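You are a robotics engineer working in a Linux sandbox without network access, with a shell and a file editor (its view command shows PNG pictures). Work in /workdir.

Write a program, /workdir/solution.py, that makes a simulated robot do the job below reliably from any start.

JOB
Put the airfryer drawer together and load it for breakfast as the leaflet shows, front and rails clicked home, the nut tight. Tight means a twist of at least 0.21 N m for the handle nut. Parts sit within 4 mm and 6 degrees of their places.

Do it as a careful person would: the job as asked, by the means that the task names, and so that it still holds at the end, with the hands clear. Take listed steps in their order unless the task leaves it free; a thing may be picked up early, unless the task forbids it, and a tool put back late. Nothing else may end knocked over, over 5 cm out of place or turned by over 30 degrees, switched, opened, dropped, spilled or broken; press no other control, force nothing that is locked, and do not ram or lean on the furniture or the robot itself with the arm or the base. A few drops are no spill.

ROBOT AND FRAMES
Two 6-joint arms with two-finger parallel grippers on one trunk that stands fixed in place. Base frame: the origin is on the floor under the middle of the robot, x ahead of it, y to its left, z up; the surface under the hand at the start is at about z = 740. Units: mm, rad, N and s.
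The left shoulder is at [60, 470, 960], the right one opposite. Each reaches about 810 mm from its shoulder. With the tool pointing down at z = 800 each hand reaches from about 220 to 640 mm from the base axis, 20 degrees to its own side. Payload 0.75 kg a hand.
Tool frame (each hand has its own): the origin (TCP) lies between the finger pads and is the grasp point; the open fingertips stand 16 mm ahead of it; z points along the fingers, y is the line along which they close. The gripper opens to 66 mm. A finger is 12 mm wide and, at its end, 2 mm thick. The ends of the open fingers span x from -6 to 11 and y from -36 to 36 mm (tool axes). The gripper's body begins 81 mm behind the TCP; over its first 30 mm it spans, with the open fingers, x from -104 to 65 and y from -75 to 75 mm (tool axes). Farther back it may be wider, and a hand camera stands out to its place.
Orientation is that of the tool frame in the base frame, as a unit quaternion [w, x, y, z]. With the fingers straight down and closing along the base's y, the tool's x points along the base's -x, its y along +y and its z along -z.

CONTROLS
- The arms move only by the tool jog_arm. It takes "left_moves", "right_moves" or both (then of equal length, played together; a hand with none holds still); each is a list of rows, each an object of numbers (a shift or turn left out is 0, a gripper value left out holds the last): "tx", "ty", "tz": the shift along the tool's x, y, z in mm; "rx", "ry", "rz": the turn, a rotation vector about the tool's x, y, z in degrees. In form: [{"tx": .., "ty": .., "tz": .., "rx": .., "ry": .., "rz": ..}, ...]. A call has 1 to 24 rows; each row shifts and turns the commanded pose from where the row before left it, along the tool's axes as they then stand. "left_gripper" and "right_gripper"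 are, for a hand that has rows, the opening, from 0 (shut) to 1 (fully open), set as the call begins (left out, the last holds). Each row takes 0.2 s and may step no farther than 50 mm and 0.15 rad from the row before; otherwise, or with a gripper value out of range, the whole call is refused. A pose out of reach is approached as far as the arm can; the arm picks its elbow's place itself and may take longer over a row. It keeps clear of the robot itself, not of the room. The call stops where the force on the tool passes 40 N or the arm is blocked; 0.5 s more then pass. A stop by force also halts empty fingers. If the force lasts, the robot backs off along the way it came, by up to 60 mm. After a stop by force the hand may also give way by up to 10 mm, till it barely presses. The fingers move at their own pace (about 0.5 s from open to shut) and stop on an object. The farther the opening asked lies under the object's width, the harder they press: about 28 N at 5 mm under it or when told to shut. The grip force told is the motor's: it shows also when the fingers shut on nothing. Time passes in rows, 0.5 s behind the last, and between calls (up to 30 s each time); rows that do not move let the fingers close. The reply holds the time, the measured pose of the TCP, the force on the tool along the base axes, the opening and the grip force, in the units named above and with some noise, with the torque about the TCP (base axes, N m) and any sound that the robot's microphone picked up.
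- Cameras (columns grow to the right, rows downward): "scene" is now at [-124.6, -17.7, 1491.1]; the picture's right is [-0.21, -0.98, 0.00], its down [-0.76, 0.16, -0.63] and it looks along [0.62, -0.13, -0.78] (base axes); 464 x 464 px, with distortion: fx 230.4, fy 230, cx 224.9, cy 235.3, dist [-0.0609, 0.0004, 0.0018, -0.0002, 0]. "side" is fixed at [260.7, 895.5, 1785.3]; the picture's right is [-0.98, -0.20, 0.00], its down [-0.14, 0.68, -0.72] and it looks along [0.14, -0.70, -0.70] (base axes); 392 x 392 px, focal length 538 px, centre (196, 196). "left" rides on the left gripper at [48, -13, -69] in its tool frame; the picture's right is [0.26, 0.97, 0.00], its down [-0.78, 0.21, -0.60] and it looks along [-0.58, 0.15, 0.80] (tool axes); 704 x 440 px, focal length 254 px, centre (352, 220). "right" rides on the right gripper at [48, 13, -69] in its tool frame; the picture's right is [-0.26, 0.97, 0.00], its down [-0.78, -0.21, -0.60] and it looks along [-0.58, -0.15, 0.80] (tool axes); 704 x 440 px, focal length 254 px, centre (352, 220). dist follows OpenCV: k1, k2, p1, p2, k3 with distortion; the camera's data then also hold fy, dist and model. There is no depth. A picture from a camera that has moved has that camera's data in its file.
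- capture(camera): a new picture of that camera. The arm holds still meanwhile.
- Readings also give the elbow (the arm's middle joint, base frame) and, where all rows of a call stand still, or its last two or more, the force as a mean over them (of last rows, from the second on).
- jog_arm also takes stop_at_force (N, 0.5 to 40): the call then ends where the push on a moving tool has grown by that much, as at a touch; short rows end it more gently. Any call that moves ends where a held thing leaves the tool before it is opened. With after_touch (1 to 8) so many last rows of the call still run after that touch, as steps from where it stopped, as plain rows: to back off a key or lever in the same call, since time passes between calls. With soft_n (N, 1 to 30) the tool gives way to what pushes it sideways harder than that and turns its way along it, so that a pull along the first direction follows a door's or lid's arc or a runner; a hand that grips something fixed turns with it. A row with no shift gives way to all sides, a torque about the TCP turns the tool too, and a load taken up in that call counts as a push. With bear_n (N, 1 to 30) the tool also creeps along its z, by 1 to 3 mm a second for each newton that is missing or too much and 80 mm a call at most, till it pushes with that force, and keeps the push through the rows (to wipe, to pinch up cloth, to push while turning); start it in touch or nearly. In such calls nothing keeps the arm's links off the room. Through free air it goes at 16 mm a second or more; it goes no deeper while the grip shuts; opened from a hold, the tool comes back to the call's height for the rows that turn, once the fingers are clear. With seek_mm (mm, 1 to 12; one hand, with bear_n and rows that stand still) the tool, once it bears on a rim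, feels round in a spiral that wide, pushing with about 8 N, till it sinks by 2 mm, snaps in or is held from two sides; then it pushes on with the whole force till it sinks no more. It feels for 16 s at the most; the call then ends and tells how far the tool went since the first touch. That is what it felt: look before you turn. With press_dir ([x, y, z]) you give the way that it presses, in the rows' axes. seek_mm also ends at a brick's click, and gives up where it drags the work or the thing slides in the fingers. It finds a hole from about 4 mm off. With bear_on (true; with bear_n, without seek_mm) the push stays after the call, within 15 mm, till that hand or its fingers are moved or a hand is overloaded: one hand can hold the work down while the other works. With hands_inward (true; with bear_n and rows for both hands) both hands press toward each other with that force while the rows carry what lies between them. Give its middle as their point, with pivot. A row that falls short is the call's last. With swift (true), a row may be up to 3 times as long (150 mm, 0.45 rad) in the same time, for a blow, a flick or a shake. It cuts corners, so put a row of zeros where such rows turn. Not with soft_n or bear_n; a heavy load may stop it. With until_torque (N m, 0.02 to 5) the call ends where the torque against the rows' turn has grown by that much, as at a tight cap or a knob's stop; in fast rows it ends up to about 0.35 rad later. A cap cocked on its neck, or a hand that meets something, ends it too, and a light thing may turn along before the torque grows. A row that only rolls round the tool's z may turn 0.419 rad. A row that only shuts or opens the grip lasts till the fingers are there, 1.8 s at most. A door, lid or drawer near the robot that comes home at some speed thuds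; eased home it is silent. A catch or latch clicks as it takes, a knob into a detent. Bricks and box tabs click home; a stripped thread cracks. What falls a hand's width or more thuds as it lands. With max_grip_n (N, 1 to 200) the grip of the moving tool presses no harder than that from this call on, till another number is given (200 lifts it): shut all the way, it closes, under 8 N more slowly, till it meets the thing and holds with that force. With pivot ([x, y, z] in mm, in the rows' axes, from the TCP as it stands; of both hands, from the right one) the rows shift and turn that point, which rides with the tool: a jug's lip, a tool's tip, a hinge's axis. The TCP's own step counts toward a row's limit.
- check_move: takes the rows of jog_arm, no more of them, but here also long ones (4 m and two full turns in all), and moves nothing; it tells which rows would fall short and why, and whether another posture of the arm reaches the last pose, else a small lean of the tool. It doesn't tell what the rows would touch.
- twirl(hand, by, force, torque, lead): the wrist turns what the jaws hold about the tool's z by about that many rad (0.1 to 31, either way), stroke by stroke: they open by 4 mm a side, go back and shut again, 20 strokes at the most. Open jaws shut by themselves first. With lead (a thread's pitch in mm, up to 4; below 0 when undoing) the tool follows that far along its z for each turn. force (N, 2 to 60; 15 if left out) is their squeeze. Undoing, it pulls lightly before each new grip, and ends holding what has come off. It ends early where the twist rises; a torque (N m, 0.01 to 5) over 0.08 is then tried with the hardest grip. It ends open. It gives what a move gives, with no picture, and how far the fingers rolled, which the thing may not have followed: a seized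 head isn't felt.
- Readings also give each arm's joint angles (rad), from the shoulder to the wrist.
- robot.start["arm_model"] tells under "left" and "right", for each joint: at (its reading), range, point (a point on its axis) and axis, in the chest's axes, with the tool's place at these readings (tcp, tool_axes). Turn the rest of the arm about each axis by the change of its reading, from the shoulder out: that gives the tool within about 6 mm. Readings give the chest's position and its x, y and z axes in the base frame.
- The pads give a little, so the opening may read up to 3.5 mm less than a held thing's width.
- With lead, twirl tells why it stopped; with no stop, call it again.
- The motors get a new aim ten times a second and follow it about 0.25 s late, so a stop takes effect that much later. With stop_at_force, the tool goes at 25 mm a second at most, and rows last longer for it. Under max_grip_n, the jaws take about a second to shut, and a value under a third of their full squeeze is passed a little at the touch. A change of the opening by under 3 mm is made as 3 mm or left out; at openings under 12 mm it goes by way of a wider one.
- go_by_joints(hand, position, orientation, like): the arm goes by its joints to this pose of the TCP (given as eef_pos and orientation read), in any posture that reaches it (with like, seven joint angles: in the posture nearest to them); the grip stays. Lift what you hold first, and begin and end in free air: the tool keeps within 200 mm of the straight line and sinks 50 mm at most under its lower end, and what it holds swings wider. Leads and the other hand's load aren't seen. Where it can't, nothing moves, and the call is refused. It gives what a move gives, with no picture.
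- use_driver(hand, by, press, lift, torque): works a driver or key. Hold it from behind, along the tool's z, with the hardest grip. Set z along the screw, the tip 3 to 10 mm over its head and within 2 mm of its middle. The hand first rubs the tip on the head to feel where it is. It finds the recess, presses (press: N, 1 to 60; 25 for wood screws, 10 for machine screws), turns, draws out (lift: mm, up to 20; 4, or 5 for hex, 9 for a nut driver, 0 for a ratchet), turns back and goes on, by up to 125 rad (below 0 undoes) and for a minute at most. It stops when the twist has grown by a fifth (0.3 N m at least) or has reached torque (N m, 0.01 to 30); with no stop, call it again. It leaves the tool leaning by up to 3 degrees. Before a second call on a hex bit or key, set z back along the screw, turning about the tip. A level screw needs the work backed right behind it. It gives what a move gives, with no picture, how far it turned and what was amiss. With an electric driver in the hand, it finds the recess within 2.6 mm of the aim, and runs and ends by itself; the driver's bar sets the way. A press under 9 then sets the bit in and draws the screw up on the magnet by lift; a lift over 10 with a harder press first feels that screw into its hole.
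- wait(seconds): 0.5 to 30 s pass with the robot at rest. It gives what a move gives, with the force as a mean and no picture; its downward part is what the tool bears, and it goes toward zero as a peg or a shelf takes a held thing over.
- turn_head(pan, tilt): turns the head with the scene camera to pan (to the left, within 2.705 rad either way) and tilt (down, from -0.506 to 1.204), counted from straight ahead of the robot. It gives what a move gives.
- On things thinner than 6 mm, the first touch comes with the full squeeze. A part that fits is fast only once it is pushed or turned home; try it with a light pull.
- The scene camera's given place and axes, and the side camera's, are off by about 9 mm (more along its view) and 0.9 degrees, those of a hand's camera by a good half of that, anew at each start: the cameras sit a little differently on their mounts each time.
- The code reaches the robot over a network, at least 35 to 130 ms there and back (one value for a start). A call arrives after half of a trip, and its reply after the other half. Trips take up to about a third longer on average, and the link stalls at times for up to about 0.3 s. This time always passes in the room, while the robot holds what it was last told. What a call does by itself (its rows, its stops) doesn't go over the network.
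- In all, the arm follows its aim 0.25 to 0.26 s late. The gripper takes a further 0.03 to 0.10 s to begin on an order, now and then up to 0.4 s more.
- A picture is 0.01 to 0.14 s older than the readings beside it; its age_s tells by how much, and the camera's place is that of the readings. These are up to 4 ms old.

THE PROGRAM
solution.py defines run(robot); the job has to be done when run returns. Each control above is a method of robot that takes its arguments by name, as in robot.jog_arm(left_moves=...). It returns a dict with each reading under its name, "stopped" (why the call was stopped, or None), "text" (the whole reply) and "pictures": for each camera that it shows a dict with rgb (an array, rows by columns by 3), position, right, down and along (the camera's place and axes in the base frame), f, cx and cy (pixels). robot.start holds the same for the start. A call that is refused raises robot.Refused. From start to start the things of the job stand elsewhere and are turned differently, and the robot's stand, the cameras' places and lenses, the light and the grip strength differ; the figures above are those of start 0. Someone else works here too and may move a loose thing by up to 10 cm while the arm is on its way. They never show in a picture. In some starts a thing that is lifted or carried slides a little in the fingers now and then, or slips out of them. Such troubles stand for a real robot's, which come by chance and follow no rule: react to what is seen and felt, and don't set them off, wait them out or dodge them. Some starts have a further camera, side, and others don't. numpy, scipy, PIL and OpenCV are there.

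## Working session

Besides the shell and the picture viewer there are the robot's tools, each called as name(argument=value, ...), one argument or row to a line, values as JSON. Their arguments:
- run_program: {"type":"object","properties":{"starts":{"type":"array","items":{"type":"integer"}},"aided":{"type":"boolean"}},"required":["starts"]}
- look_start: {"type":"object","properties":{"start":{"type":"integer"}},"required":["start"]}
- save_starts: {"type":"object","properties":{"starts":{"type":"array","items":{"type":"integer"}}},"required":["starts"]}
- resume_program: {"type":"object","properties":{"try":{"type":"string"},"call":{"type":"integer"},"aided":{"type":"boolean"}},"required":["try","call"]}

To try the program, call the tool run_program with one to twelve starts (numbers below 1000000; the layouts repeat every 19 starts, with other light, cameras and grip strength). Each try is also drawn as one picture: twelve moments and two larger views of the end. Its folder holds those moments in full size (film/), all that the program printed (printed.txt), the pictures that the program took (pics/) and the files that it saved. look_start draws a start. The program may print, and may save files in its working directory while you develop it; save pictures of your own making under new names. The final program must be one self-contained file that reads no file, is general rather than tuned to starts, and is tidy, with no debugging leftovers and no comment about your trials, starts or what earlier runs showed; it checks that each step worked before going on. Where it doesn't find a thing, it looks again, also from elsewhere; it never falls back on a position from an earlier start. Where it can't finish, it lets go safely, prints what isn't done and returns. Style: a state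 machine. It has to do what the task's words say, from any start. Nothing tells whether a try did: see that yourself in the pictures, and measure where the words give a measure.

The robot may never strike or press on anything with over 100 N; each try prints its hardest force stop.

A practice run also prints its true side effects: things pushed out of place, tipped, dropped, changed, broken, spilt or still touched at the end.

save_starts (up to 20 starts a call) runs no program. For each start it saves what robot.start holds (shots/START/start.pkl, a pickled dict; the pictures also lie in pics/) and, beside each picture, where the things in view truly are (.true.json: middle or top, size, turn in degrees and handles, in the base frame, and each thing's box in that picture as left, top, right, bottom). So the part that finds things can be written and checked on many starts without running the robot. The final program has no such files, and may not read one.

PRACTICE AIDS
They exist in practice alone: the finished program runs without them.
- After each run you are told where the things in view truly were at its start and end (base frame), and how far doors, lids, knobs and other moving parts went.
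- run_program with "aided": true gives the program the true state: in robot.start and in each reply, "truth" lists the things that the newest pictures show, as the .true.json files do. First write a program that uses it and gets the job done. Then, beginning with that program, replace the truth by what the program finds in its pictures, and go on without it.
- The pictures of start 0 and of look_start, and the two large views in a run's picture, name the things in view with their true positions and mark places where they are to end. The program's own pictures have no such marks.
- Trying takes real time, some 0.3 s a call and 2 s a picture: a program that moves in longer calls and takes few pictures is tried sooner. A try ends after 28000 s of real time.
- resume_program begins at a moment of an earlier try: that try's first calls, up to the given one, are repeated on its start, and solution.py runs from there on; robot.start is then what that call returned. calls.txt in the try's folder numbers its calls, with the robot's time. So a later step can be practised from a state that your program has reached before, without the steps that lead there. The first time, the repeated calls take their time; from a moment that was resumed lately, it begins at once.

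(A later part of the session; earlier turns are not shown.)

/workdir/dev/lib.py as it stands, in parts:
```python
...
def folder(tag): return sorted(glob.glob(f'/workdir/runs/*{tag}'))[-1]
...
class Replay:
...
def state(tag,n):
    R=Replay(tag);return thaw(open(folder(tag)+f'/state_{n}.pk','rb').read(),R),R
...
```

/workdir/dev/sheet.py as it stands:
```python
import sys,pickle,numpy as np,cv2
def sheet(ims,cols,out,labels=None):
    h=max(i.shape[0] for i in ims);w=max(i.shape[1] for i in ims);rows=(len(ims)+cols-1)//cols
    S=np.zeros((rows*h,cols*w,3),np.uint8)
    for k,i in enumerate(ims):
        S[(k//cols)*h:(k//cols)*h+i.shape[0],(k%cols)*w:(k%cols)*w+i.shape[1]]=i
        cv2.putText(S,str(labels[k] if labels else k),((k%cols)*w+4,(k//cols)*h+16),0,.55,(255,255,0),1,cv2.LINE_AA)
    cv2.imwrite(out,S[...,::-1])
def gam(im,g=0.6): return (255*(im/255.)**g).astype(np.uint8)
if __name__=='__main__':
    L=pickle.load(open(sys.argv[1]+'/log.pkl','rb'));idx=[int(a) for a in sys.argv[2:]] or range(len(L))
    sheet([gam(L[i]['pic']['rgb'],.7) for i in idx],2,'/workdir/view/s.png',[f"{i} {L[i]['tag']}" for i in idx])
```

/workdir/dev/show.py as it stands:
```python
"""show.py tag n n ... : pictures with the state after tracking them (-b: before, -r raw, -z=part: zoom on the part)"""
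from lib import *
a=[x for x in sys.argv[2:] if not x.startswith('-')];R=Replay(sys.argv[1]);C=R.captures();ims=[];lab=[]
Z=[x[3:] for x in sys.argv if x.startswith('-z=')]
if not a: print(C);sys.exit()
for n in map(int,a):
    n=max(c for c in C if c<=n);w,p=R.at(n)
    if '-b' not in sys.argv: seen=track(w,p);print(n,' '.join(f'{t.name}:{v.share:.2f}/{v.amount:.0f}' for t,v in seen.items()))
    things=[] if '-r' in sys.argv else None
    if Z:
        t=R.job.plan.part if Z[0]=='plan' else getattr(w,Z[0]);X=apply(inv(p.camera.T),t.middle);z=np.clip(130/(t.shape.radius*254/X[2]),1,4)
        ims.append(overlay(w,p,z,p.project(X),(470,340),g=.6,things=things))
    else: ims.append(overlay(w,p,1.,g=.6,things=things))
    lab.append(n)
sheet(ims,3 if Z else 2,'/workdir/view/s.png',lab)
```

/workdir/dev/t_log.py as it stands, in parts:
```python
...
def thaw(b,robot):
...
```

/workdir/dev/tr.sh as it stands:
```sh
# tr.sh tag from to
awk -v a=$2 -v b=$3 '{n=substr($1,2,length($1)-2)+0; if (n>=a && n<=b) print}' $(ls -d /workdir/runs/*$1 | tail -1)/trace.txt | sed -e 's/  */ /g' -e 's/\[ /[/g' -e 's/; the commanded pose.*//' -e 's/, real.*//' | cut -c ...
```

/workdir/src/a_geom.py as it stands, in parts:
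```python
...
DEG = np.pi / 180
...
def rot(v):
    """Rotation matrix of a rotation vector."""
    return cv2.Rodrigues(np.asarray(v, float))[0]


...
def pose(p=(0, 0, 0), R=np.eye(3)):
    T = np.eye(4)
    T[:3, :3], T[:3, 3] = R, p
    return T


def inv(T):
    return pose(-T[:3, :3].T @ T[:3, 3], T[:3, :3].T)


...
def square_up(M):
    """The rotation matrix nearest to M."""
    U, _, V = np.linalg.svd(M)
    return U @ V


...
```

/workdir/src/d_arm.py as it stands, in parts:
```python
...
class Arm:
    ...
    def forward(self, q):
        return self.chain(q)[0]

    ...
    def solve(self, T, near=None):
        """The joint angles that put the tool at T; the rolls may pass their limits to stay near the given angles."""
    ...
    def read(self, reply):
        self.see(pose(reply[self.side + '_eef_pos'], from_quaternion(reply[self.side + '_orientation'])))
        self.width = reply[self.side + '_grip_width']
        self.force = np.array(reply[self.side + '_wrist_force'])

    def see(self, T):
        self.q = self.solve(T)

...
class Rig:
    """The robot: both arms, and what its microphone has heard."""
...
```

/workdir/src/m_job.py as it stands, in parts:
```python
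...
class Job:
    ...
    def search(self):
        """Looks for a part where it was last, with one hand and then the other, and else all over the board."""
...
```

```bash
cd /workdir; sh dev/tr.sh 028_start207 185 243 175 | sed -e 's/look //' | cut -c1-165; echo; sh dev/tr.sh 028_start201 215 302 175 | sed -e 's/look //' -e 's/board:[0-9./]* //' | cut -c1-175
```

```text
[186] r board:0.85/50 pan:0.78/81 rail:0.79/32 
[186] == arrange (382 s
[186] == fetch front cost 1.9 right tilt 0 at [0. 0. 76.] final (382 s
[190] r board:0.84/41 front:0.82/70 spit:0.82/34 spit:0.80/36 spit:0.82/34 spit:0.79/30 
[192] r front:0.82/86 spit:0.81/39 spit:0.83/28 spit:0.82/36 
[198] closed 19.6 [1.3 0. 0.1] rot[0. 0.2 -0. ]
[200] r front:0.80/97 spit:0.81/40 spit:0.83/29 spit:0.83/37 grip [-0.4 0.4 5.2] rot[-0.2 0.3 -0.1] w19.5
[200] == fit_in front (405 s
[202] r front:0.78/98 seat [10. 1.5 38.5] rot[0.6 0.5 0.4] grip [-1. 0.5 4.9] rot[0.1 0.8 0.2] w19.5
[205] l board:0.84/48 pan:0.83/53 front:0.82/27 mould:0.64/31 mould:0.71/26 seat [9.8 1. 40. ] rot[0.8 0.6 0. ]
[206] r front:0.78/98 seat [9.8 3.9 35.5] rot[1.2 0.7 0.1] grip [-0.9 0.6 4.3] rot[0.1 1.2 0.2] w19.5
[210] l board:0.84/48 pan:0.82/52 mould:0.64/31 mould:0.71/27 rail:0.72/27 seat [1.2 -1. 28.1] rot[-0.4 -0. -0.3]
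[211] r front:0.78/98 seat [1.2 0.3 24.2] rot[-0.3 0.2 -0. ] grip [-1.3 0.5 4.7] rot[0.1 1.1 0.3] w19.5
[214] l board:0.84/49 pan:0.82/53 mould:0.62/31 mould:0.73/27 rail:0.72/26 seat [0.5 -0.2 29.8] rot[-0.2 0.1 -0.3]
[215] r front:0.77/98 seat [0.8 1.2 25.2] rot[-0.1 0.2 -0.1] grip [-1.5 0.5 4.7] rot[0.2 1.2 0.3] w19.5
[217] l board:0.84/47 pan:0.81/52 mould:0.62/31 mould:0.71/27 rail:0.72/26 seat [-0.3 1. 29.3] rot[0.1 0.1 -0. ]
[218] r front:0.78/99 seat [0.4 1.8 23.2] rot[0.1 0.1 0.1] grip [-1.5 0.5 4.7] rot[0.2 1.2 0.3] w19.5
[218] !! fit_in: the front does not come into line with its seat
[218] == recover (428 s
[220] r front:0.78/98 seat [0.4 0.9 23.5] rot[0.2 0.2 0.2] grip [-1.7 0.5 4.8] rot[0.2 1.2 0.3] w19.5
[222] r front:0.79/98 seat [-0. 2.1 46.5] rot[-0.4 -0.1 0.4] grip [-1.4 0.4 5. ] rot[0.1 0.9 0.2] w19.5
[222] == think_again (434 s
[222] == fit_in front (434 s
[224] r pan:0.80/32 front:0.78/98 seat [11.9 4.1 40.8] rot[0.2 0.2 0.4] grip [-1.6 0.4 4.9] rot[0.1 1.1 0.3] w19.5
[226] l board:0.84/35 pan:0.83/54 plate:0.77/53 mould:0.69/32 seat [11.5 2.9 44.4] rot[0.5 0.1 0.3]
[227] r pan:0.79/28 front:0.78/98 seat [12.1 4.9 39.2] rot[0.4 0.1 0.3] grip [-1.6 0.5 4.5] rot[0.2 1.4 0.3] w19.5
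[231] l board:0.84/31 pan:0.82/54 plate:0.76/52 mould:0.71/32 seat [1.8 -2.7 28.6] rot[-0.6 -0.3 -0.2]
[232] r front:0.78/98 seat [2.6 -0.9 24.1] rot[-0.8 -0.3 -0.1] grip [-1.4 0.4 4.9] rot[0.1 1. 0.3] w19.5
[236] l board:0.82/31 pan:0.83/54 plate:0.76/51 mould:0.70/32 seat [0.3 -0.7 31.1] rot[-0.3 0.1 -0. ]
[237] r front:0.77/98 seat [0.4 1. 26.2] rot[-0.1 0.3 0.2] grip [-1.4 0.4 5. ] rot[0.1 1. 0.3] w19.5
[241] l board:0.84/32 pan:0.82/53 plate:0.75/51 mould:0.70/32 seat [-0.2 2.2 29.9] rot[-0.1 0. -0. ]
[242] r front:0.79/98 seat [-0.2 4.6 25.1] rot[0.2 0.1 0. ] grip [-1.3 0.3 5.3] rot[0. 1. 0.2] w19.5
[242] !! fit_in: the front does not come into line with its seat
[242] == recover (454 s

[215] r nut:0.70/37 handle:0.81/98 grip [-1.5 -0. 1.1] rot[0. -0.8 -0.1] w24.0
[215] == fit_in handle (436 s
[218] r mould:0.69/28 handle:0.79/95 seat [12.4 0.4 45.9] rot[0.8 0.3 -0.3] grip [-1.6 0. 1.2] rot[-0.5 -0.8 0. ] w24.0
[218] vagueness 5.50
[221] l pan:0.75/31 front:0.60/75 plate:0.75/79 handle:0.78/31 seat [11.6 0. 46.6] rot[0.8 0.6 -0.4]
[222] r mould:0.69/30 handle:0.79/95 seat [12.3 -0.6 46.4] rot[0.9 0.5 -0.5] grip [-1.5 0. 1.1] rot[-0.5 -0.7 0. ] w24.0
[226] l pan:0.77/29 front:0.58/61 plate:0.76/77 handle:0.74/30 seat [-0.7 -0.2 33.8] rot[-0.2 0.2 -0. ]
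[227] r handle:0.79/96 seat [-0.6 -0.1 33.4] rot[-0.2 0. 0.1] grip [-1.3 0. 1. ] rot[-0.6 -0.9 0. ] w24.0
[231] l pan:0.77/30 front:0.57/61 plate:0.77/77 handle:0.74/30 seat [-1.1 -0. 33.8] rot[0. 0.2 -0. ]
[232] r handle:0.79/96 seat [-0.7 -0.5 33.7] rot[0. 0.1 0. ] grip [-1.3 0. 1. ] rot[-0.6 -0.9 0. ] w24.0
[236] l pan:0.78/30 front:0.60/61 plate:0.76/77 handle:0.74/30 seat [-1. -0.7 35.1] rot[-0.1 0.3 0.1]
[237] r handle:0.79/96 seat [-0.3 -0.8 34.7] rot[0. 0. 0.1] grip [-1.3 0. 1. ] rot[-0.7 -1. 0. ] w24.0
[239] seek [[-0.2, -0.1, -0.3]]
[240] r front:0.76/48 handle:0.77/94 seat [-0.3 -1.5 1.3] rot[-1. 0.8 0.7] grip [-1.3 -0. 1.1] rot[-0.8 -0.6 -0.1] w24.0
[242] == check (497 s
[243] l pan:0.77/30 front:0.64/62 plate:0.77/76 handle:0.75/40 
[244] r pan:0.79/43 front:0.82/88 handle:0.79/88 
[244] sits handle [-1.3 -1.4 2.5] rot[-0.2 5.4 0.7]
[244] == fetch nut cost 0.4 right tilt -10 at [0. 0. 10.] final (497 s
[250] r pan:0.83/35 nut:0.78/27 rail:0.81/100 
[252] r pan:0.83/53 nut:0.69/40 rail:0.81/75 
[259] closed 27.2 [0. -0. -0.3] rot[-0. 0.2 -0. ]
[261] r pan:0.85/36 nut:0.70/35 rail:0.80/65 grip [0.5 0.5 -2.9] rot[0.1 4.1 0.1] w27.2
[261] == fit_in nut (530 s
[264] r pan:0.76/35 front:0.76/50 nut:0.76/34 handle:0.80/51 seat [11.6 -0.2 20.6] rot[-0.8 1.3 -0.5] grip [0.3 0.6 -2.9] rot[0.7 5. 0.1] w27.2
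[264] vagueness 1.55
[267] l pan:0.80/32 front:0.61/61 plate:0.77/81 handle:0.75/43 seat [10.6 0.1 21.6] rot[-0.8 1.4 -0.4]
[268] r pan:0.76/34 front:0.75/49 nut:0.74/36 handle:0.79/50 seat [11.2 -1.1 21.5] rot[-0.9 1.3 -0.5] grip [0.3 0.6 -2.9] rot[0.7 5. 0.1] w27.2
[272] l pan:0.80/30 front:0.62/52 plate:0.77/79 handle:0.74/40 seat [-0. -1.1 13.1] rot[-0.2 0. -0.2]
[273] r pan:0.80/36 front:0.78/57 nut:0.77/35 handle:0.78/50 seat [0.9 -1.9 13. ] rot[-0. -0.8 -0.3] grip [0.2 0.5 -2.5] rot[0.5 4.2 -0.1] w27.2
[277] l pan:0.79/30 front:0.62/53 plate:0.77/79 handle:0.73/40 seat [-0.4 1.7 10.8] rot[0.3 0.1 -0.1]
[278] r pan:0.81/36 front:0.77/55 nut:0.78/34 handle:0.80/44 seat [-0.3 0.7 10.6] rot[0. 0.1 -0. ] grip [0.2 0.5 -2.5] rot[0.7 4.4 -0.1] w27.2
[280] seek [[0.0, 0.7, 0.0]]
[281] r pan:0.80/36 front:0.78/57 nut:0.75/34 handle:0.77/51 seat [-0.3 -1.9 4.3] rot[-0.6 0.4 -0.1] grip [0.2 0.5 -2.2] rot[0.5 4.3 -0. ] w27.2
[281] !! fit_in: the nut did not go home
[281] == recover (577 s
[283] r pan:0.81/37 front:0.79/57 nut:0.75/34 handle:0.78/48 seat [-0.4 -2. 4.3] rot[-0.5 0.3 -0.1] grip [0.2 0.4 -2.2] rot[0.4 4.2 0. ] w27.2
[285] r pan:0.82/35 front:0.81/66 nut:0.76/34 handle:0.81/43 seat [2.6 -2.3 27.7] rot[0.3 1.2 0.8] grip [0.1 0.4 -2.4] rot[0.1 5.4 0.2] w27.2
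[285] == think_again (583 s
[285] == fit_in nut (583 s
[287] r pan:0.77/35 front:0.80/54 nut:0.74/35 handle:0.79/55 seat [15.1 -2.4 16.5] rot[0.3 -1.6 0.1] grip [0.2 0.3 -2.3] rot[-0.8 4.2 -0.2] w27.2
[287] vagueness 2.04
[289] l pan:0.79/32 front:0.61/59 plate:0.77/82 handle:0.73/41 seat [14.7 -1.3 16.6] rot[0.4 -1.5 0.1]
[290] r pan:0.77/34 front:0.80/55 nut:0.76/34 handle:0.79/53 seat [15.2 -2.2 16.5] rot[0.3 -1.5 0.1] grip [0.2 0.3 -2.3] rot[-0.8 4.2 -0.2] w27.2
[294] l pan:0.79/31 front:0.63/53 plate:0.77/82 handle:0.73/40 seat [0.8 0.2 11.4] rot[0.1 -0.2 -0.1]
[295] r pan:0.82/36 front:0.78/57 nut:0.77/34 handle:0.79/47 seat [0.8 -0.4 12.4] rot[-0.6 -0. 0. ] grip [0.2 0.4 -2.3] rot[0.1 4.2 -0.2] w27.2
[297] l pan:0.80/31 front:0.61/52 plate:0.77/82 handle:0.74/40 seat [-0.3 0.4 11.5] rot[0.2 -0.1 0.2]
[298] r pan:0.83/36 front:0.78/56 nut:0.78/34 handle:0.80/46 seat [0.2 -0.3 11.5] rot[0. 0. 0.2] grip [0.2 0.4 -2.3] rot[0.2 4.3 -0.2] w27.2
[300] seek [[-0.4, 0.6, 0.0]]
[301] r pan:0.82/36 front:0.79/57 nut:0.78/34 handle:0.80/49 seat [0.9 -1.2 4.6] rot[-1.5 0.5 -0.7] grip [0.1 0.4 -2.1] rot[0.4 4.5 -0.2] w27.2
[301] !! fit_in: the nut did not go home
[301] == recover (615 s
```

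```bash
cd /workdir/dev; export OMP_NUM_THREADS=1 OPENBLAS_NUM_THREADS=1; cat > seeks.py <<'E'
"""seeks.py run part : the last look before each seek, the seek, and the look after"""
import sys,glob,re
for d in sorted(glob.glob(f'/workdir/runs/{sys.argv[1]}*')):
    L=open(d+'/trace.txt').read().split('\n');part=None;pre=''
    for i,l in enumerate(L):
        m=re.search(r'== fit_in (.*?) \(',l)
        if m: part=m[1]
        s=lambda l:re.sub(r' +',' ',re.search(r'seat (\[.*?\] rot\[.*?\])',l)[1]).replace('[ ','[') if 'seat [' in l else ''
        if 'seek [' in l and part==sys.argv[2]:
            post=next(x for x in L[i:] if 'seat [' in x);j=L.index(post);why=re.sub(r'.*hand\): ','',L[i-1])[:22] if 'jog_arm' in L[i-1] else ''
            print(d[-3:],l.split(']')[0][1:],pre,l.split('seek')[1].strip()[1:-1],why,'CLICK' if 'click' in L[i-1] else '','>',s(post),'FAIL' if '!!' in L[j+1] else '')
        if 'seat [' in l: pre=s(l)
E
python3 seeks.py 028 nut; cat > tmp.py <<'E'
from lib import *
for tag,n in (('028_start207',186),('028_start207',200),('028_start207',218),('028_start208',600)):
    ns=sorted(int(f.split('_')[-1][:-3]) for f in glob.glob(folder(tag)+'/state_[0-9]*.pk'));n=max(k for k in ns if k<=n)
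    job,R=state(tag,n);w=job.world
    for s,h in w.hands.items(): print(n,s,'drift',w.known.x[h.drift]*[1,1,1,57,57,57],'off',w.known.x[h.offset]/DEG,'give',w.known.x[h.give]/DEG,'cam',w.known.x[h.camera.block][:3])
E
python3 tmp.py
```

```text
201 280 [-0.3 0.7 10.6] rot[0. 0.1 -0. ] [0.0, 0.7, 0.0]   > [-0.3 -1.9 4.3] rot[-0.6 0.4 -0.1] FAIL
201 300 [0.2 -0.3 11.5] rot[0. 0. 0.2] [-0.4, 0.6, 0.0]   > [0.9 -1.2 4.6] rot[-1.5 0.5 -0.7] FAIL
201 355 [1. -2.2 12.1] rot[-0.1 -0.2 -0.1] [-0.8, 0.7, 0.0]   > [1. -2.8 4.6] rot[-1.9 0.9 0. ] FAIL
201 379 [1. -1.4 10.8] rot[-0.4 -0.1 -0.2] [-0.6, 1.1, -0.1]   > [1.5 -2. 4.9] rot[-1.3 1.1 0.7] FAIL
201 418 [0. -0.5 10.1] rot[-0.2 -0.2 -0.4] [-0.2, 0.4, 0.0]   > [-0. -1.5 4.8] rot[-0.7 0.5 -0.8] FAIL
201 445 [0.7 -0.1 12.3] rot[1. -0.2 -0.8] [-0.2, 1.0, 0.0]   > [1. -3.7 4.8] rot[-2.7 1. 0.1] FAIL
201 489 [0.1 -0.6 11. ] rot[0.4 0.2 -0. ] [-0.2, 1.1, 0.0]   > [1.1 -3. 4.8] rot[-1.9 1.1 -1.4] FAIL
202 222 [-0. 0.1 11.5] rot[-0.4 0.3 -0.2] [-1.1, -5.8, -5.3] it sank and bears agai  > [-0.8 -1.1 1. ] rot[0.2 -0.1 -0.8] 
203 352 [0.6 1. 10.9] rot[0.4 -0.1 0.1] [-3.3, -1.1, -6.1] it sank and bears agai  > [-0.9 -1.3 -0.1] rot[1.7 2.4 0. ] 
205 235 [0.5 0. 10.9] rot[0. -0.3 -0.2] [-2.4, -5.5, -5.9] it sank and bears agai  > [1.1 5.4 -0. ] rot[-1.3 -2.9 -0.2] 
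208 258 [-0.4 -0.7 10.7] rot[-0.1 0.4 -0.1] [-3.7, -0.6, -2.1]   > [4.3 -1.4 3.6] rot[-0.5 5.6 -0.4] FAIL
208 276 [0.4 0.7 10.4] rot[0.9 0.1 0.5] [0.4, 2.8, 0.1]   > [1. -4.9 6.6] rot[-1.5 0.6 0.3] FAIL
208 319 [0.2 -0.4 11.3] rot[-0.6 0.2 -0. ] [-1.2, 0.3, -3.1]   > [-1.5 0.4 -0.9] rot[1.3 3.9 -3.8] 
210 285 [-0.3 -0.8 11.4] rot[0.4 0. -0.1] [-1.5, -4.3, -5.0]   > [-1.2 -0.4 1.3] rot[-2.4 2.5 -2.2] 
211 289 [-0.6 -0.2 11.8] rot[0. -0.1 -0.1] [-0.1, 0.8, 0.0]   > [-0.2 2.1 4.2] rot[0.2 0.5 0.1] FAIL
211 307 [0.3 -0.2 10.2] rot[0.4 -0.3 0.2] [-0.6, 0.7, 0.0]   > [0.6 -1. 4.4] rot[-2. -0.3 -0.4] FAIL
211 352 [0. 0.5 10.7] rot[0.1 -0.3 -0.1] [0.8, -0.2, -6.5] it sank and bears agai  > [-1.4 0.1 -0.4] rot[0.6 2.4 -0.4] 
212 264 [-0.1 -1.2 11.2] rot[-0.4 -0.1 0.3] [-1.0, -0.2, -5.8] it sank and bears agai  > [-1.3 0.3 -0.4] rot[1.6 2.3 -0.4] 
186 left drift [ 0.03 -0.01 -0.    0.   -0.   -0.  ] off [-0.7   1.37 -2.16  1.49 -0.05  2.48] give [ 0.   -0.08  0.06 -0.15  0.07  0.01] cam [-1.35  5.01 -7.61]
186 right drift [ 0.02  4.54  2.72 -0.15 -0.17 -0.03] off [ 0.75 -1.24  1.48 -3.53 -2.96 -1.65] give [ 0.    0.42 -0.52 -0.04 -0.24  0.01] cam [  5.44  -2.55 -11.17]
200 left drift [ 0.03 -0.02 -0.    0.   -0.   -0.  ] off [-0.69  1.37 -2.16  1.48 -0.05  2.46] give [ 0.   -0.08  0.05 -0.15  0.06  0.01] cam [-1.35  5.01 -7.61]
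200 right drift [-5.43 -1.57  2.71  0.01 -0.09 -0.04] off [ 0.71 -1.46  1.71 -3.53 -3.04 -1.72] give [ 0.    0.5  -0.52 -0.04 -0.26  0.01] cam [  5.43  -2.55 -11.13]
218 left drift [ 2.36 -0.01 -0.64  0.18  0.16 -0.02] off [-0.65  1.53 -2.26  1.46  0.02  2.5 ] give [ 0.   -0.15  0.05 -0.13  0.06  0.02] cam [-1.33  5.   -7.59]
218 right drift [-4.85 -0.28  0.04 -0.2  -0.24 -0.14] off [ 0.74 -1.41  1.64 -3.54 -3.   -1.69] give [ 0.    0.51 -0.51 -0.06 -0.28  0.01] cam [  5.43  -2.53 -11.13]
323 left drift [ 0.   -0.01 -0.    0.    0.   -0.  ] off [ 2.05  3.37 -4.33  1.55  2.83 -1.49] give [ 0.   -0.51  0.11  0.29 -0.87  0.06] cam [-1.87 -0.07 11.78]
323 right drift [ 1.98 -2.32  1.67 -0.86  0.07  0.17] off [-1.38  3.1  -4.52 -2.43  1.53 -3.8 ] give [ 0.   -0.36  0.19  0.04  0.13  0.01] cam [0.86 5.45 2.  ]
```

```bash
cd /workdir/dev; export OMP_NUM_THREADS=1 OPENBLAS_NUM_THREADS=1; python3 show.py 028_start207 217 218; cat > servo3.py <<'E'
"""Collects (start, side, q before, aims, q after, t) for all plain jog calls."""
from lib import *
out=[]
for d in sorted(glob.glob('/workdir/runs/028*')):
    tag=d.split('/')[-1];R=Replay(tag);rig=Rig(R);A=rig.arms;held={s:None for s in A};aim={s:None for s in A};state_ns={int(f.split('_')[-1][:-3]) for f in glob.glob(d+'/state_[0-9]*.pk')}
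    for n,c,a,r,S in R.log[1:]:
        if S is not None and (any(v is None for v in aim.values()) or n%7==0):
            job=thaw(S,R)
            for s in A: aim[s]=job.world.rig.arms[s].aim.copy()
        q0={s:A[s].q.copy() for s in A}
        if c=='capture':
            s=a['camera']
            if s in A:
                p=r['pictures'][s];C=pose(p['position'],square_up(np.c_[p['right'],p['down'],p['along']]));A[s].see(C@inv(job.world.hands[s].mount)) if 'job' in dir() else None
                out.append((tag[-3:],n,s,'still',q0[s],None,A[s].q.copy(),aim[s]))
            continue
        for s in A:
            if s+'_eef_pos' in r: A[s].read(r)
        if c=='go_by_joints': aim[a['hand']]=None;continue
        s='left' if 'left_moves' in a else 'right'
        if r.get('stopped') or 'bear_n' in a or aim[s] is None: aim[s]=None;continue
        T=A[s].forward(aim[s]);aims=[aim[s]]
        for row in a[s+'_moves']:
            v=np.array([row.get(k,0) for k in('tx','ty','tz','rx','ry','rz')]);T=T@pose(v[:3],rot(v[3:]*DEG));aims.append(A[s].solve(T,aims[-1]))
        aim[s]=aims[-1];out.append((tag[-3:],n,s,'grip' if s+'_gripper' in a else 'move',q0[s],np.array(aims),A[s].q.copy(),aim[s]))
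pickle.dump(out,open('/tmp/servo.pk','wb'));print(len(out))
E
python3 servo3.py
```

```text
217 board:0.84/47 pan:0.81/52 front:0.80/20 plate:0.81/15 nut:0.82/8 teal mould:0.81/11 orange mould:0.62/31 orange mould:0.71/27 rail:0.72/26
218 board:0.84/11 pan:0.85/10 front:0.78/99 spit:0.79/9 rail:0.74/12
7917
```

View /workdir/view/s.png

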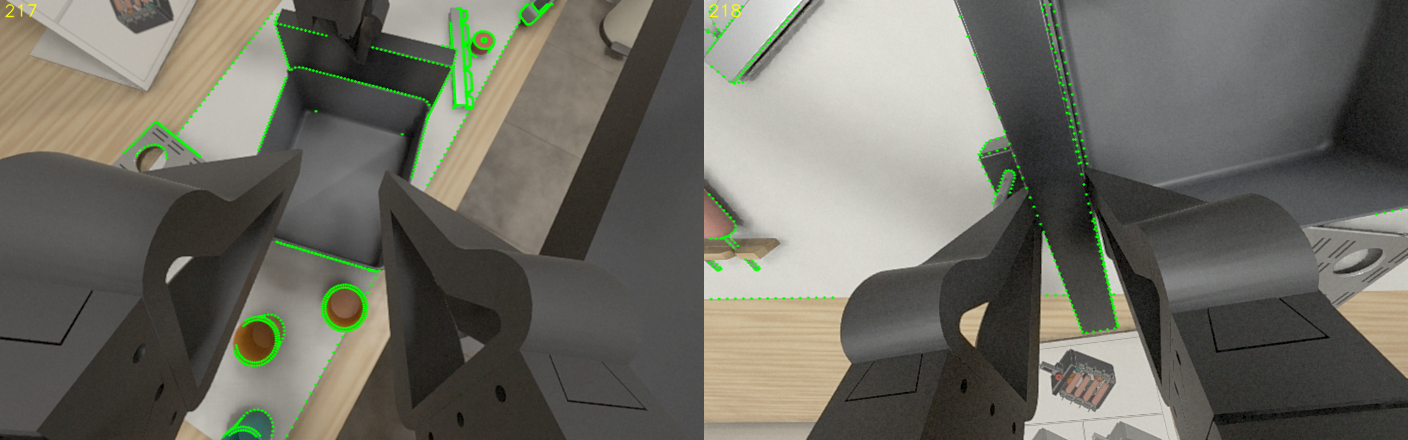

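```bash
cd /workdir; wc -l src/*.py dev/*.py; cat src/d_arm.py
```

```text
   100 src/a_geom.py
   153 src/b_shape.py
   144 src/c_parts.py
   169 src/d_arm.py
   183 src/e_world.py
   222 src/f_sight.py
   109 src/g_world.py
   331 src/h_find.py
   157 src/i_move.py
    53 src/j_grasp.py
   312 src/k_plan.py
   218 src/l_hands.py
   349 src/m_job.py
     7 dev/build.py
    22 dev/col.py
     7 dev/crop.py
    22 dev/det0.py
    28 dev/det1.py
     6 dev/ed.py
   102 dev/ex.py
    21 dev/fin0.py
    71 dev/fin1.py
    84 dev/fit0.py
    10 dev/fit1.py
    17 dev/kin0.py
    32 dev/kin1.py
    27 dev/kin2.py
    13 dev/kin3.py
    26 dev/lay.py
    13 dev/leaf.py
    56 dev/lib.py
    39 dev/ov0.py
    52 dev/plan0.py
    10 dev/plot.py
    12 dev/seeks.py
    23 dev/servo0.py
    23 dev/servo1.py
    10 dev/servo2.py
    26 dev/servo3.py
    49 dev/shapes0.py
    12 dev/sheet.py
    15 dev/show.py
    24 dev/stat0.py
    18 dev/t_collect.py
    10 dev/t_front.py
    13 dev/t_handle.py
   119 dev/t_log.py
    19 dev/t_nut.py
    19 dev/t_nut2.py
    11 dev/t_pan.py
    12 dev/t_servo.py
     5 dev/tmp.py
  3585 total
# ---------------------------------------------------------------- an arm: kinematics and friction

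UPPER_ARM, FOREARM, HAND = np.array([59.55, 0., 300.]), 300., 199.8
UPPER, CROOK, REACH = np.linalg.norm(UPPER_ARM), np.arctan2(UPPER_ARM[0], UPPER_ARM[2]), 598.
JOINT_LOW = np.array([-3., -1.75, .1, -2.6, .12, -3.])
JOINT_HIGH = np.array([3., 1.18, 3.05, 2.6, 2.15, 3.])
DOWN = np.diag([-1., 1., -1.])
OPEN = 66.


class Trouble(Exception):
    """A step didn't go as planned."""


class Arm:
    """One arm, in the terms of its own readings. Its moves allow for the sag and the friction of its joints."""

    def __init__(self, rig, side):
        self.rig, self.side = rig, side
        self.sign = 1 if side == 'right' else -1
        self.shoulder = np.array([60., -470. * self.sign, 960.])
        self.q, self.width, self.aim, self.bias, self.in_step = None, OPEN, None, np.zeros(6), False

    def chain(self, q):
        """The tool's pose, and the axis of each joint with a point on it."""
        R0 = rz(q[0])
        R1 = R0 @ ry(q[1])
        R2 = R1 @ ry(q[2])
        R3 = R2 @ rz(q[3])
        R4 = R3 @ ry(q[4])
        elbow = self.shoulder + R1 @ UPPER_ARM
        wrist = elbow + R2[:, 2] * FOREARM
        return (pose(wrist + R4[:, 2] * HAND, R4 @ rz(q[5])),
                np.array([UP, R0[:, 1], R0[:, 1], R2[:, 2], R3[:, 1], R4[:, 2]]),
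                np.array([self.shoulder, self.shoulder, elbow, wrist, wrist, wrist]))

    def forward(self, q):
        return self.chain(q)[0]

    def forearm(self, T):
        q = self.solve(T)
        return pose(self.shoulder + rz(q[0]) @ ry(q[1]) @ UPPER_ARM, rz(q[0]) @ ry(q[1] + q[2]))

    def stretch(self, T):
        """How far the wrist is from the shoulder with the tool at T, which may be many poses."""
        return np.linalg.norm(T[..., :3, 3] - T[..., :3, 2] * HAND - self.shoulder, axis=-1)

    def solve(self, T, near=None):
        """The joint angles that put the tool at T; the rolls may pass their limits to stay near the given angles."""
        x, y, z = np.moveaxis(T[..., :3, 3] - T[..., :3, 2] * HAND - self.shoulder, -1, 0)
        bend = np.arccos(np.clip((x * x + y * y + z * z - UPPER ** 2 - FOREARM ** 2) / (2 * UPPER * FOREARM), -1, 1))
        q0, q2 = np.arctan2(y, x), bend + CROOK
        q1 = np.arctan2(np.hypot(x, y), z) - CROOK - np.arctan2(FOREARM * np.sin(bend), UPPER + FOREARM * np.cos(bend))
        c0, s0, c, s = (f(a)[..., None] for a in (q0, q1 + q2) for f in (np.cos, np.sin))
        out, aside, up = c0 * T[..., 0, :3] + s0 * T[..., 1, :3], c0 * T[..., 1, :3] - s0 * T[..., 0, :3], T[..., 2, :3]
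        under, along = c * out - s * up, s * out + c * up
        q = np.stack([q0, q1, q2, np.arctan2(aside[..., 2], under[..., 2]), np.arccos(np.clip(along[..., 2], -1, 1)),
                      np.arctan2(along[..., 1], -along[..., 0])], -1)
        return q if near is None else near + wrap(q - near)

    @staticmethod
    def span(q):
        """How far the wrist is from the shoulder at these joint angles."""
        return np.sqrt(UPPER ** 2 + FOREARM ** 2 + 2 * UPPER * FOREARM * np.cos(np.maximum(q[..., 2] - CROOK, 0)))

    def reaches(self, T, q, spare=0.):
        return max(self.stretch(T) - 4, self.span(q)) < REACH - spare and np.all(q > JOINT_LOW) and np.all(q < JOINT_HIGH)

    def read(self, reply):
        self.see(pose(reply[self.side + '_eef_pos'], from_quaternion(reply[self.side + '_orientation'])))
        self.width = reply[self.side + '_grip_width']
        self.force = np.array(reply[self.side + '_wrist_force'])

    def see(self, T):
        self.q = self.solve(T)

    def slack(self, q):
        """How far each joint's aim lies from it in the middle of its friction, and the half width of that."""
        upper, fore, hand = np.sin(q[1] + .196), np.sin(q[1] + q[2]), np.hypot(*self.forward(q)[:2, 2])
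        shoulder, elbow = 21.5 * upper + 6.5 * fore + 3.3 * hand, 9 * fore + 4 * hand
        return (np.array([0, -shoulder, -elbow, 0, -3, 0]) / 1000,
                np.array([4.5, 4.6 + .38 * abs(shoulder), 6, 2.3, 1.2, 4.5]) / 1000)

    def rows_to(self, aims):
        """The rows that take the command through these joint angles."""
        rows = []
        for aim in aims:
            whole = between(self.forward(self.aim), self.forward(aim))
            n = int(max(np.linalg.norm(whole[:3]) / 45, np.linalg.norm(whole[3:]) / .14)) + 1
            for q in np.linspace(self.aim, aim, n + 1)[1:]:
                step = inv(self.forward(self.aim)) @ self.forward(q)
                values = np.r_[step[:3, 3], rotvec(step[:3, :3]) / DEG]
                rows.append(dict(zip(('tx', 'ty', 'tz', 'rx', 'ry', 'rz'), map(float, values))))
                self.aim = q
        return rows

    def jog(self, rows, **how):
        """Plays rows; tells why they were stopped, if they were."""
        for k in range(0, len(rows), 24):
            stopped = self.rig.call('jog_arm', **{self.side + '_moves': rows[k:k + 24]}, **how)['stopped']
            if stopped:
                self.lose_step()
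                return stopped
        return None

    def follow(self, path, settle=False, **how):
        """Goes through the joint angles of path. With settle, the joints end in the middle of their friction."""
        lean, last, aims = np.zeros(6), self.q, []
        for q in path:
            lean = np.clip(lean + (q - last) / .002, -1, 1)
            sag, band = self.slack(q)
            aims.append(q + sag + self.bias + band * lean)
            last = q
        if settle:
            aims += [aims[-1], aims[-1], aims[-1] - band * lean * [1, 1, 1, 0, 0, 0]]
        start = self.q
        stopped = self.jog(self.rows_to(aims), **how)
        if not stopped:
            moved = np.abs(self.q - start) > .002
            self.bias += np.where(moved, .6, .3) * np.clip(path[-1] - self.q, -.03, .03) * [1, 1, 1, .5, .5, .5]
        return stopped

    def lose_step(self):
        """A stop leaves the command at the measured pose."""
        self.aim, self.in_step = self.q, False

    def fall_in_step(self):
        """Gives the arm an absolute command, in free air."""
        aim = self.q + self.slack(self.q)[0]
        T = self.forward(aim)
        like = np.insert(aim * [self.sign, 1, 1, self.sign, 1, self.sign], 2, 0)
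        self.rig.call('go_by_joints', hand=self.side, position=T[:3, 3].tolist(),
                      orientation=to_quaternion(T[:3, :3]), like=like.tolist())
        self.aim, self.bias, self.in_step = aim, np.zeros(6), True

    def bear(self, force, way, rows=6, **how):
        """Lets the tool creep along a way in its own axes until it presses with force."""
        self.jog([{'tz': 0}] * rows, bear_n=force, press_dir=way.tolist(), **how)
        self.lose_step()

    def grip(self, width, squeeze=200., rows=({'tz': 0},), **how):
        return self.jog(list(rows), **{self.side + '_gripper': float(np.clip(width / OPEN, 0, 1))}, max_grip_n=squeeze, **how)

    def roll(self, width, squeeze, wait, angle, steps, **how):
        """Sets the grip, waits some rows for the fingers, and turns the tool about its own z."""
        self.aim = self.aim + [0, 0, 0, 0, 0, angle]
        return self.grip(width, squeeze, [{'tz': 0}] * wait + [{'rz': float(angle / DEG / steps)}] * steps, **how)


class Rig:
    """The robot: both arms, and what its microphone has heard."""

    def __init__(self, robot):
        self.robot, self.heard = robot, ''
        self.arms = {side: Arm(self, side) for side in ('left', 'right')}
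        for arm in self.arms.values():
            arm.read(robot.start)
            arm.aim = arm.q + arm.slack(arm.q)[0]

    def call(self, control, **arguments):
        try:
            reply = getattr(self.robot, control)(**arguments)
        except self.robot.Refused as refusal:
            raise Trouble(f'{control} was refused: {refusal}')
        for arm in self.arms.values():
            if arm.side + '_eef_pos' in reply:
                arm.read(reply)
        self.heard += str(reply.get('heard') or '')
        return reply
```

```bash
cd /workdir; cat src/l_hands.py
```

```text
# ---------------------------------------------------------------- taking parts and setting them down

STANDOFF, NUT_SWING, NUT_OPENING = 85., 14 * DEG, 36.


class Worker(Mover):
    """A hand that takes parts and sets them down, watching them through its camera."""

    def __init__(self, world, hand):
        super().__init__(world, hand)
        self.mate, self.picture, self.seen, self.watching = None, None, {}, False

    # looking

    def look(self):
        """Takes a picture and fits all things to it; a loose part that doesn't show where it should is doubted."""
        self.picture = self.world.take(self.hand)
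        self.seen = track(self.world, self.picture)
        for thing, sighting in self.seen.items():
            if thing.parent is None and thing is not self.world.board and sighting.amount > 20:
                thing.doubted = sighting.share < (FAIR if thing.doubted else .3)

    def look_both(self):
        if self.mate.watching:
            self.mate.look()
        self.look()

    def share(self, thing):
        return self.seen[thing].share if thing in self.seen else 0.

    def spot(self, part):
        """Makes sure of a part before the hand; a loose one may have been moved."""
        world = self.world
        self.look()
        if part.parent:
            sure = regain(world, self.picture, part, spread(4., 3.)) > .45
        else:
            take_white(world, self.picture)
            sure = find(world, self.picture, part, part.middle, 120, max(FAIR, self.share(part) + .02)) or self.share(part) > .5
        part.doubted = not sure
        if not sure:
            raise Trouble(f'the {part.name} is not where it was')
        if not part.carried:
            weigh_ends(world, self.picture, part)

    def park(self):
        self.watching = False
        super().park()

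    def watch(self, part, base):
        self.watching = super().watch(part, base)

    # holding

    def pinches(self, grasp):
        return max(1., grasp.width - 5) < self.arm.width < grasp.width + 3

    def doubt_hold(self, sigma=spread((1., .3, 1.), (2., 3., 1.))):
        """The held part may have moved in the fingers."""
        part = self.hand.held
        part.loosen(hinged(sigma, part.local[:3, 3] - PAD))
        self.hand.catch_up(.15)

    def check_hold(self):
        """Makes sure that the part is still in the fingers, and sees how it sits there."""
        part = self.hand.held
        self.doubt_hold()
        self.look()
        share = self.share(part)
        if share < .62:
            share = regain(self.world, self.picture, part, hinged(spread((4., .4, 5.), (4., 10., 2.)), part.local[:3, 3] - PAD))
        if not self.pinches(self.hand.grasp) or share < .3:
            self.lose_hold()
            raise Trouble(f'the {part.name} has left the fingers')

    def lose_hold(self):
        part = self.hand.held
        part.put(part.T, spread(4., 4.))
        part.found, part.votes, self.hand.held, self.hand.grasp = False, 0., None, None

    def approach(self, part, grasp, start):
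        """Goes before a part that was at start, and tells whether it still is."""
        self.arm.grip(grasp.opening)
        self.travel(backed(start @ grasp.T, STANDOFF))
        self.spot(part)
        part.turn_like(start)
        return apart(part.T, start) < 12

    def close_on(self, part, grasp):
        hand, start = self.hand, part.T
        self.advance(backed(part.T @ grasp.T, 25), 10.)
        self.look()
        if part in self.seen and self.share(part) < .3:
            part.doubted = True
            raise Trouble(f'the {part.name} is no longer before the fingers')
        self.come_to(backed(part.T @ grasp.T, 20), 1.)
        self.advance(part.T @ grasp.T, 5.)
        self.come_to(part.T @ grasp.T, 1.2, 2)
        self.arm.grip(0, grasp.squeeze)
        if not self.pinches(grasp):
            self.arm.grip(grasp.opening)
            part.doubted = True
            raise Trouble(f'the fingers did not get the {part.name}')
        local = inv(hand.T) @ part.T
        point, R = apply(local, grasp.point) * [1, 0, 1], rot(np.cross(local[:3, :3] @ grasp.T[:3, 1], EY)) @ local[:3, :3]
        part.put(pose(point - R @ grasp.point, R), hinged(spread((1.5, .4, 1.5), (2., 3., 1.)), -R @ grasp.point), hand)
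        hand.held, hand.grasp, part.seated = part, grasp, False

    def advance(self, goal, step, settle=True):
        stopped = self.glide(goal, step, settle)
        if stopped:
            raise Trouble(f'the {self.arm.side} hand was stopped: {stopped}')

    def rise(self):
        """Lifts the held part off what it lies on, or out of its seat."""
        part = self.hand.held
        over_seat = (inv(part.seat.T) @ part.T)[:3, 3]
        height = max(30., part.seat.entry + 15 - over_seat[2]) if np.linalg.norm(over_seat[:2]) < 30 else 30.
        self.advance(lifted(self.hand.T, height), 6.)
        self.check_hold()

    def drag(self, poses):
        """Slides the held pan through poses, at the height at which it stands."""
        hand, path = self.hand, [self.arm.q]
        tools = [hand.T] + [lifted(T @ inv(at_rest(self.world, hand.held)) @ hand.T, 1.) for T in poses]
        for A, B in zip(tools, tools[1:]):
            for share in np.linspace(0, 1, int(apart(A, B) / 7) + 2)[1:]:
                path.append(hand.joints_for(blend(A, B, share), path[-1]))
        stopped = self.arm.follow(path[1:], settle=True)
        if stopped:
            raise Trouble(f'the pan was stopped on its way: {stopped}')

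    def tool_for(self, T):
        return T @ inv(self.hand.held.local)

    def reaches_seat(self):
        """Whether the arm can bring the part to its seat as it now sits in the fingers."""
        seat = self.hand.held.seat
        tools = [self.tool_for(lifted(seat.T, height)) for height in (0, seat.entry + 5)]
        return all(self.arm.reaches(T, self.hand.joints_for(T)) for T in tools)

    def carry(self, T):
        self.travel(self.tool_for(T))
        self.check_hold()

    def line_up(self, target, within=1.2, tries=3):
        """Brings the held part to a pose that is told anew after each look."""
        part = self.hand.held
        for _ in range(tries):
            self.come_to(self.tool_for(target()), .9 * within, 3)
            if self.mate.watching:
                self.mate.look()
            self.check_hold()
            if apart(part.T, target()) < within:
                break
        return apart(part.T, target())

    def lower(self, T):
        self.advance(self.tool_for(T), 3., settle=False)

    def feel_down(self):
        """Lowers the held part until it meets something."""
        part = self.hand.held
        self.glide(lifted(self.hand.T, TABLE_TOP - apply(part.T, part.shape.all)[:, 2].min()), 4., False, stop_at_force=8.)

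    def seek(self, force, width):
        self.arm.bear(force, self.hand.T[:3, :3].T @ -UP, seek_mm=width)

    def let_go(self):
        """Opens the fingers as far as they have room, and tells where the part was then."""
        hand, grasp = self.hand, self.hand.grasp
        T, near = hand.held.T, self.world.obstacles(but=[hand])
        widths = np.arange(min(OPEN, grasp.width + (18 if grasp.inside else 30)), grasp.release, -3)
        self.arm.grip(next((width for width in widths if all(
            self.world.clear(hand_bodies(backed(hand.T, way), width), near, 3.) for way in (0, 25, 50))), grasp.release))
        hand.held = hand.grasp = None
        hand.catch_up(.1)
        return T

    def put_down(self):
        """Leaves the held part standing where it is."""
        part = self.hand.held
        self.let_go()
        T = at_rest(self.world, part)
        part.put(T, resting_doubt(self.world, part, T))
        self.withdraw()

    def withdraw(self, way=60.):
        self.glide(backed(self.hand.T, way), 10.)

    # turning the nut

    def centre_on_nut(self, way):
        """Looks at the nut, and puts the open fingers about it for a stroke."""
        world = self.world
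        world.pan.loosen(spread((1.5, 1.5, .1), (.1, .1, .7)))
        world.nut.loosen(spread((.1, .1, .6), .3))
        world.handle.loosen(spread((.1, .1, .4), (.4, .8, 1.5)))
        self.look()
        if self.share(world.nut) < .3:
            raise Trouble('the nut is not between the fingers')
        self.come_to(self.nut_grip(way), 1.)

    def nut_grip(self, way):
        world = self.world
        height = (inv(world.nut.seat.T) @ world.nut.T)[2, 3]
        return nut_grips(lifted(world.nut.seat.T, height))[way] @ pose(R=rz(-NUT_SWING))

    def stroke(self, way, squeeze, torque, steps):
        """Turns the nut by one short stroke, and tells whether that ended at the given twist."""
        arm = self.arm
        stopped = arm.roll(0, squeeze, 5, 2 * NUT_SWING, steps, until_torque=torque)
        if stopped:
            arm.grip(NUT_OPENING)
            self.centre_on_nut(way)
        elif arm.roll(NUT_OPENING, 200., 2, -2 * NUT_SWING, 2):
            raise Trouble('the fingers caught beside the nut')
        return 'torque' in (stopped or '')
```

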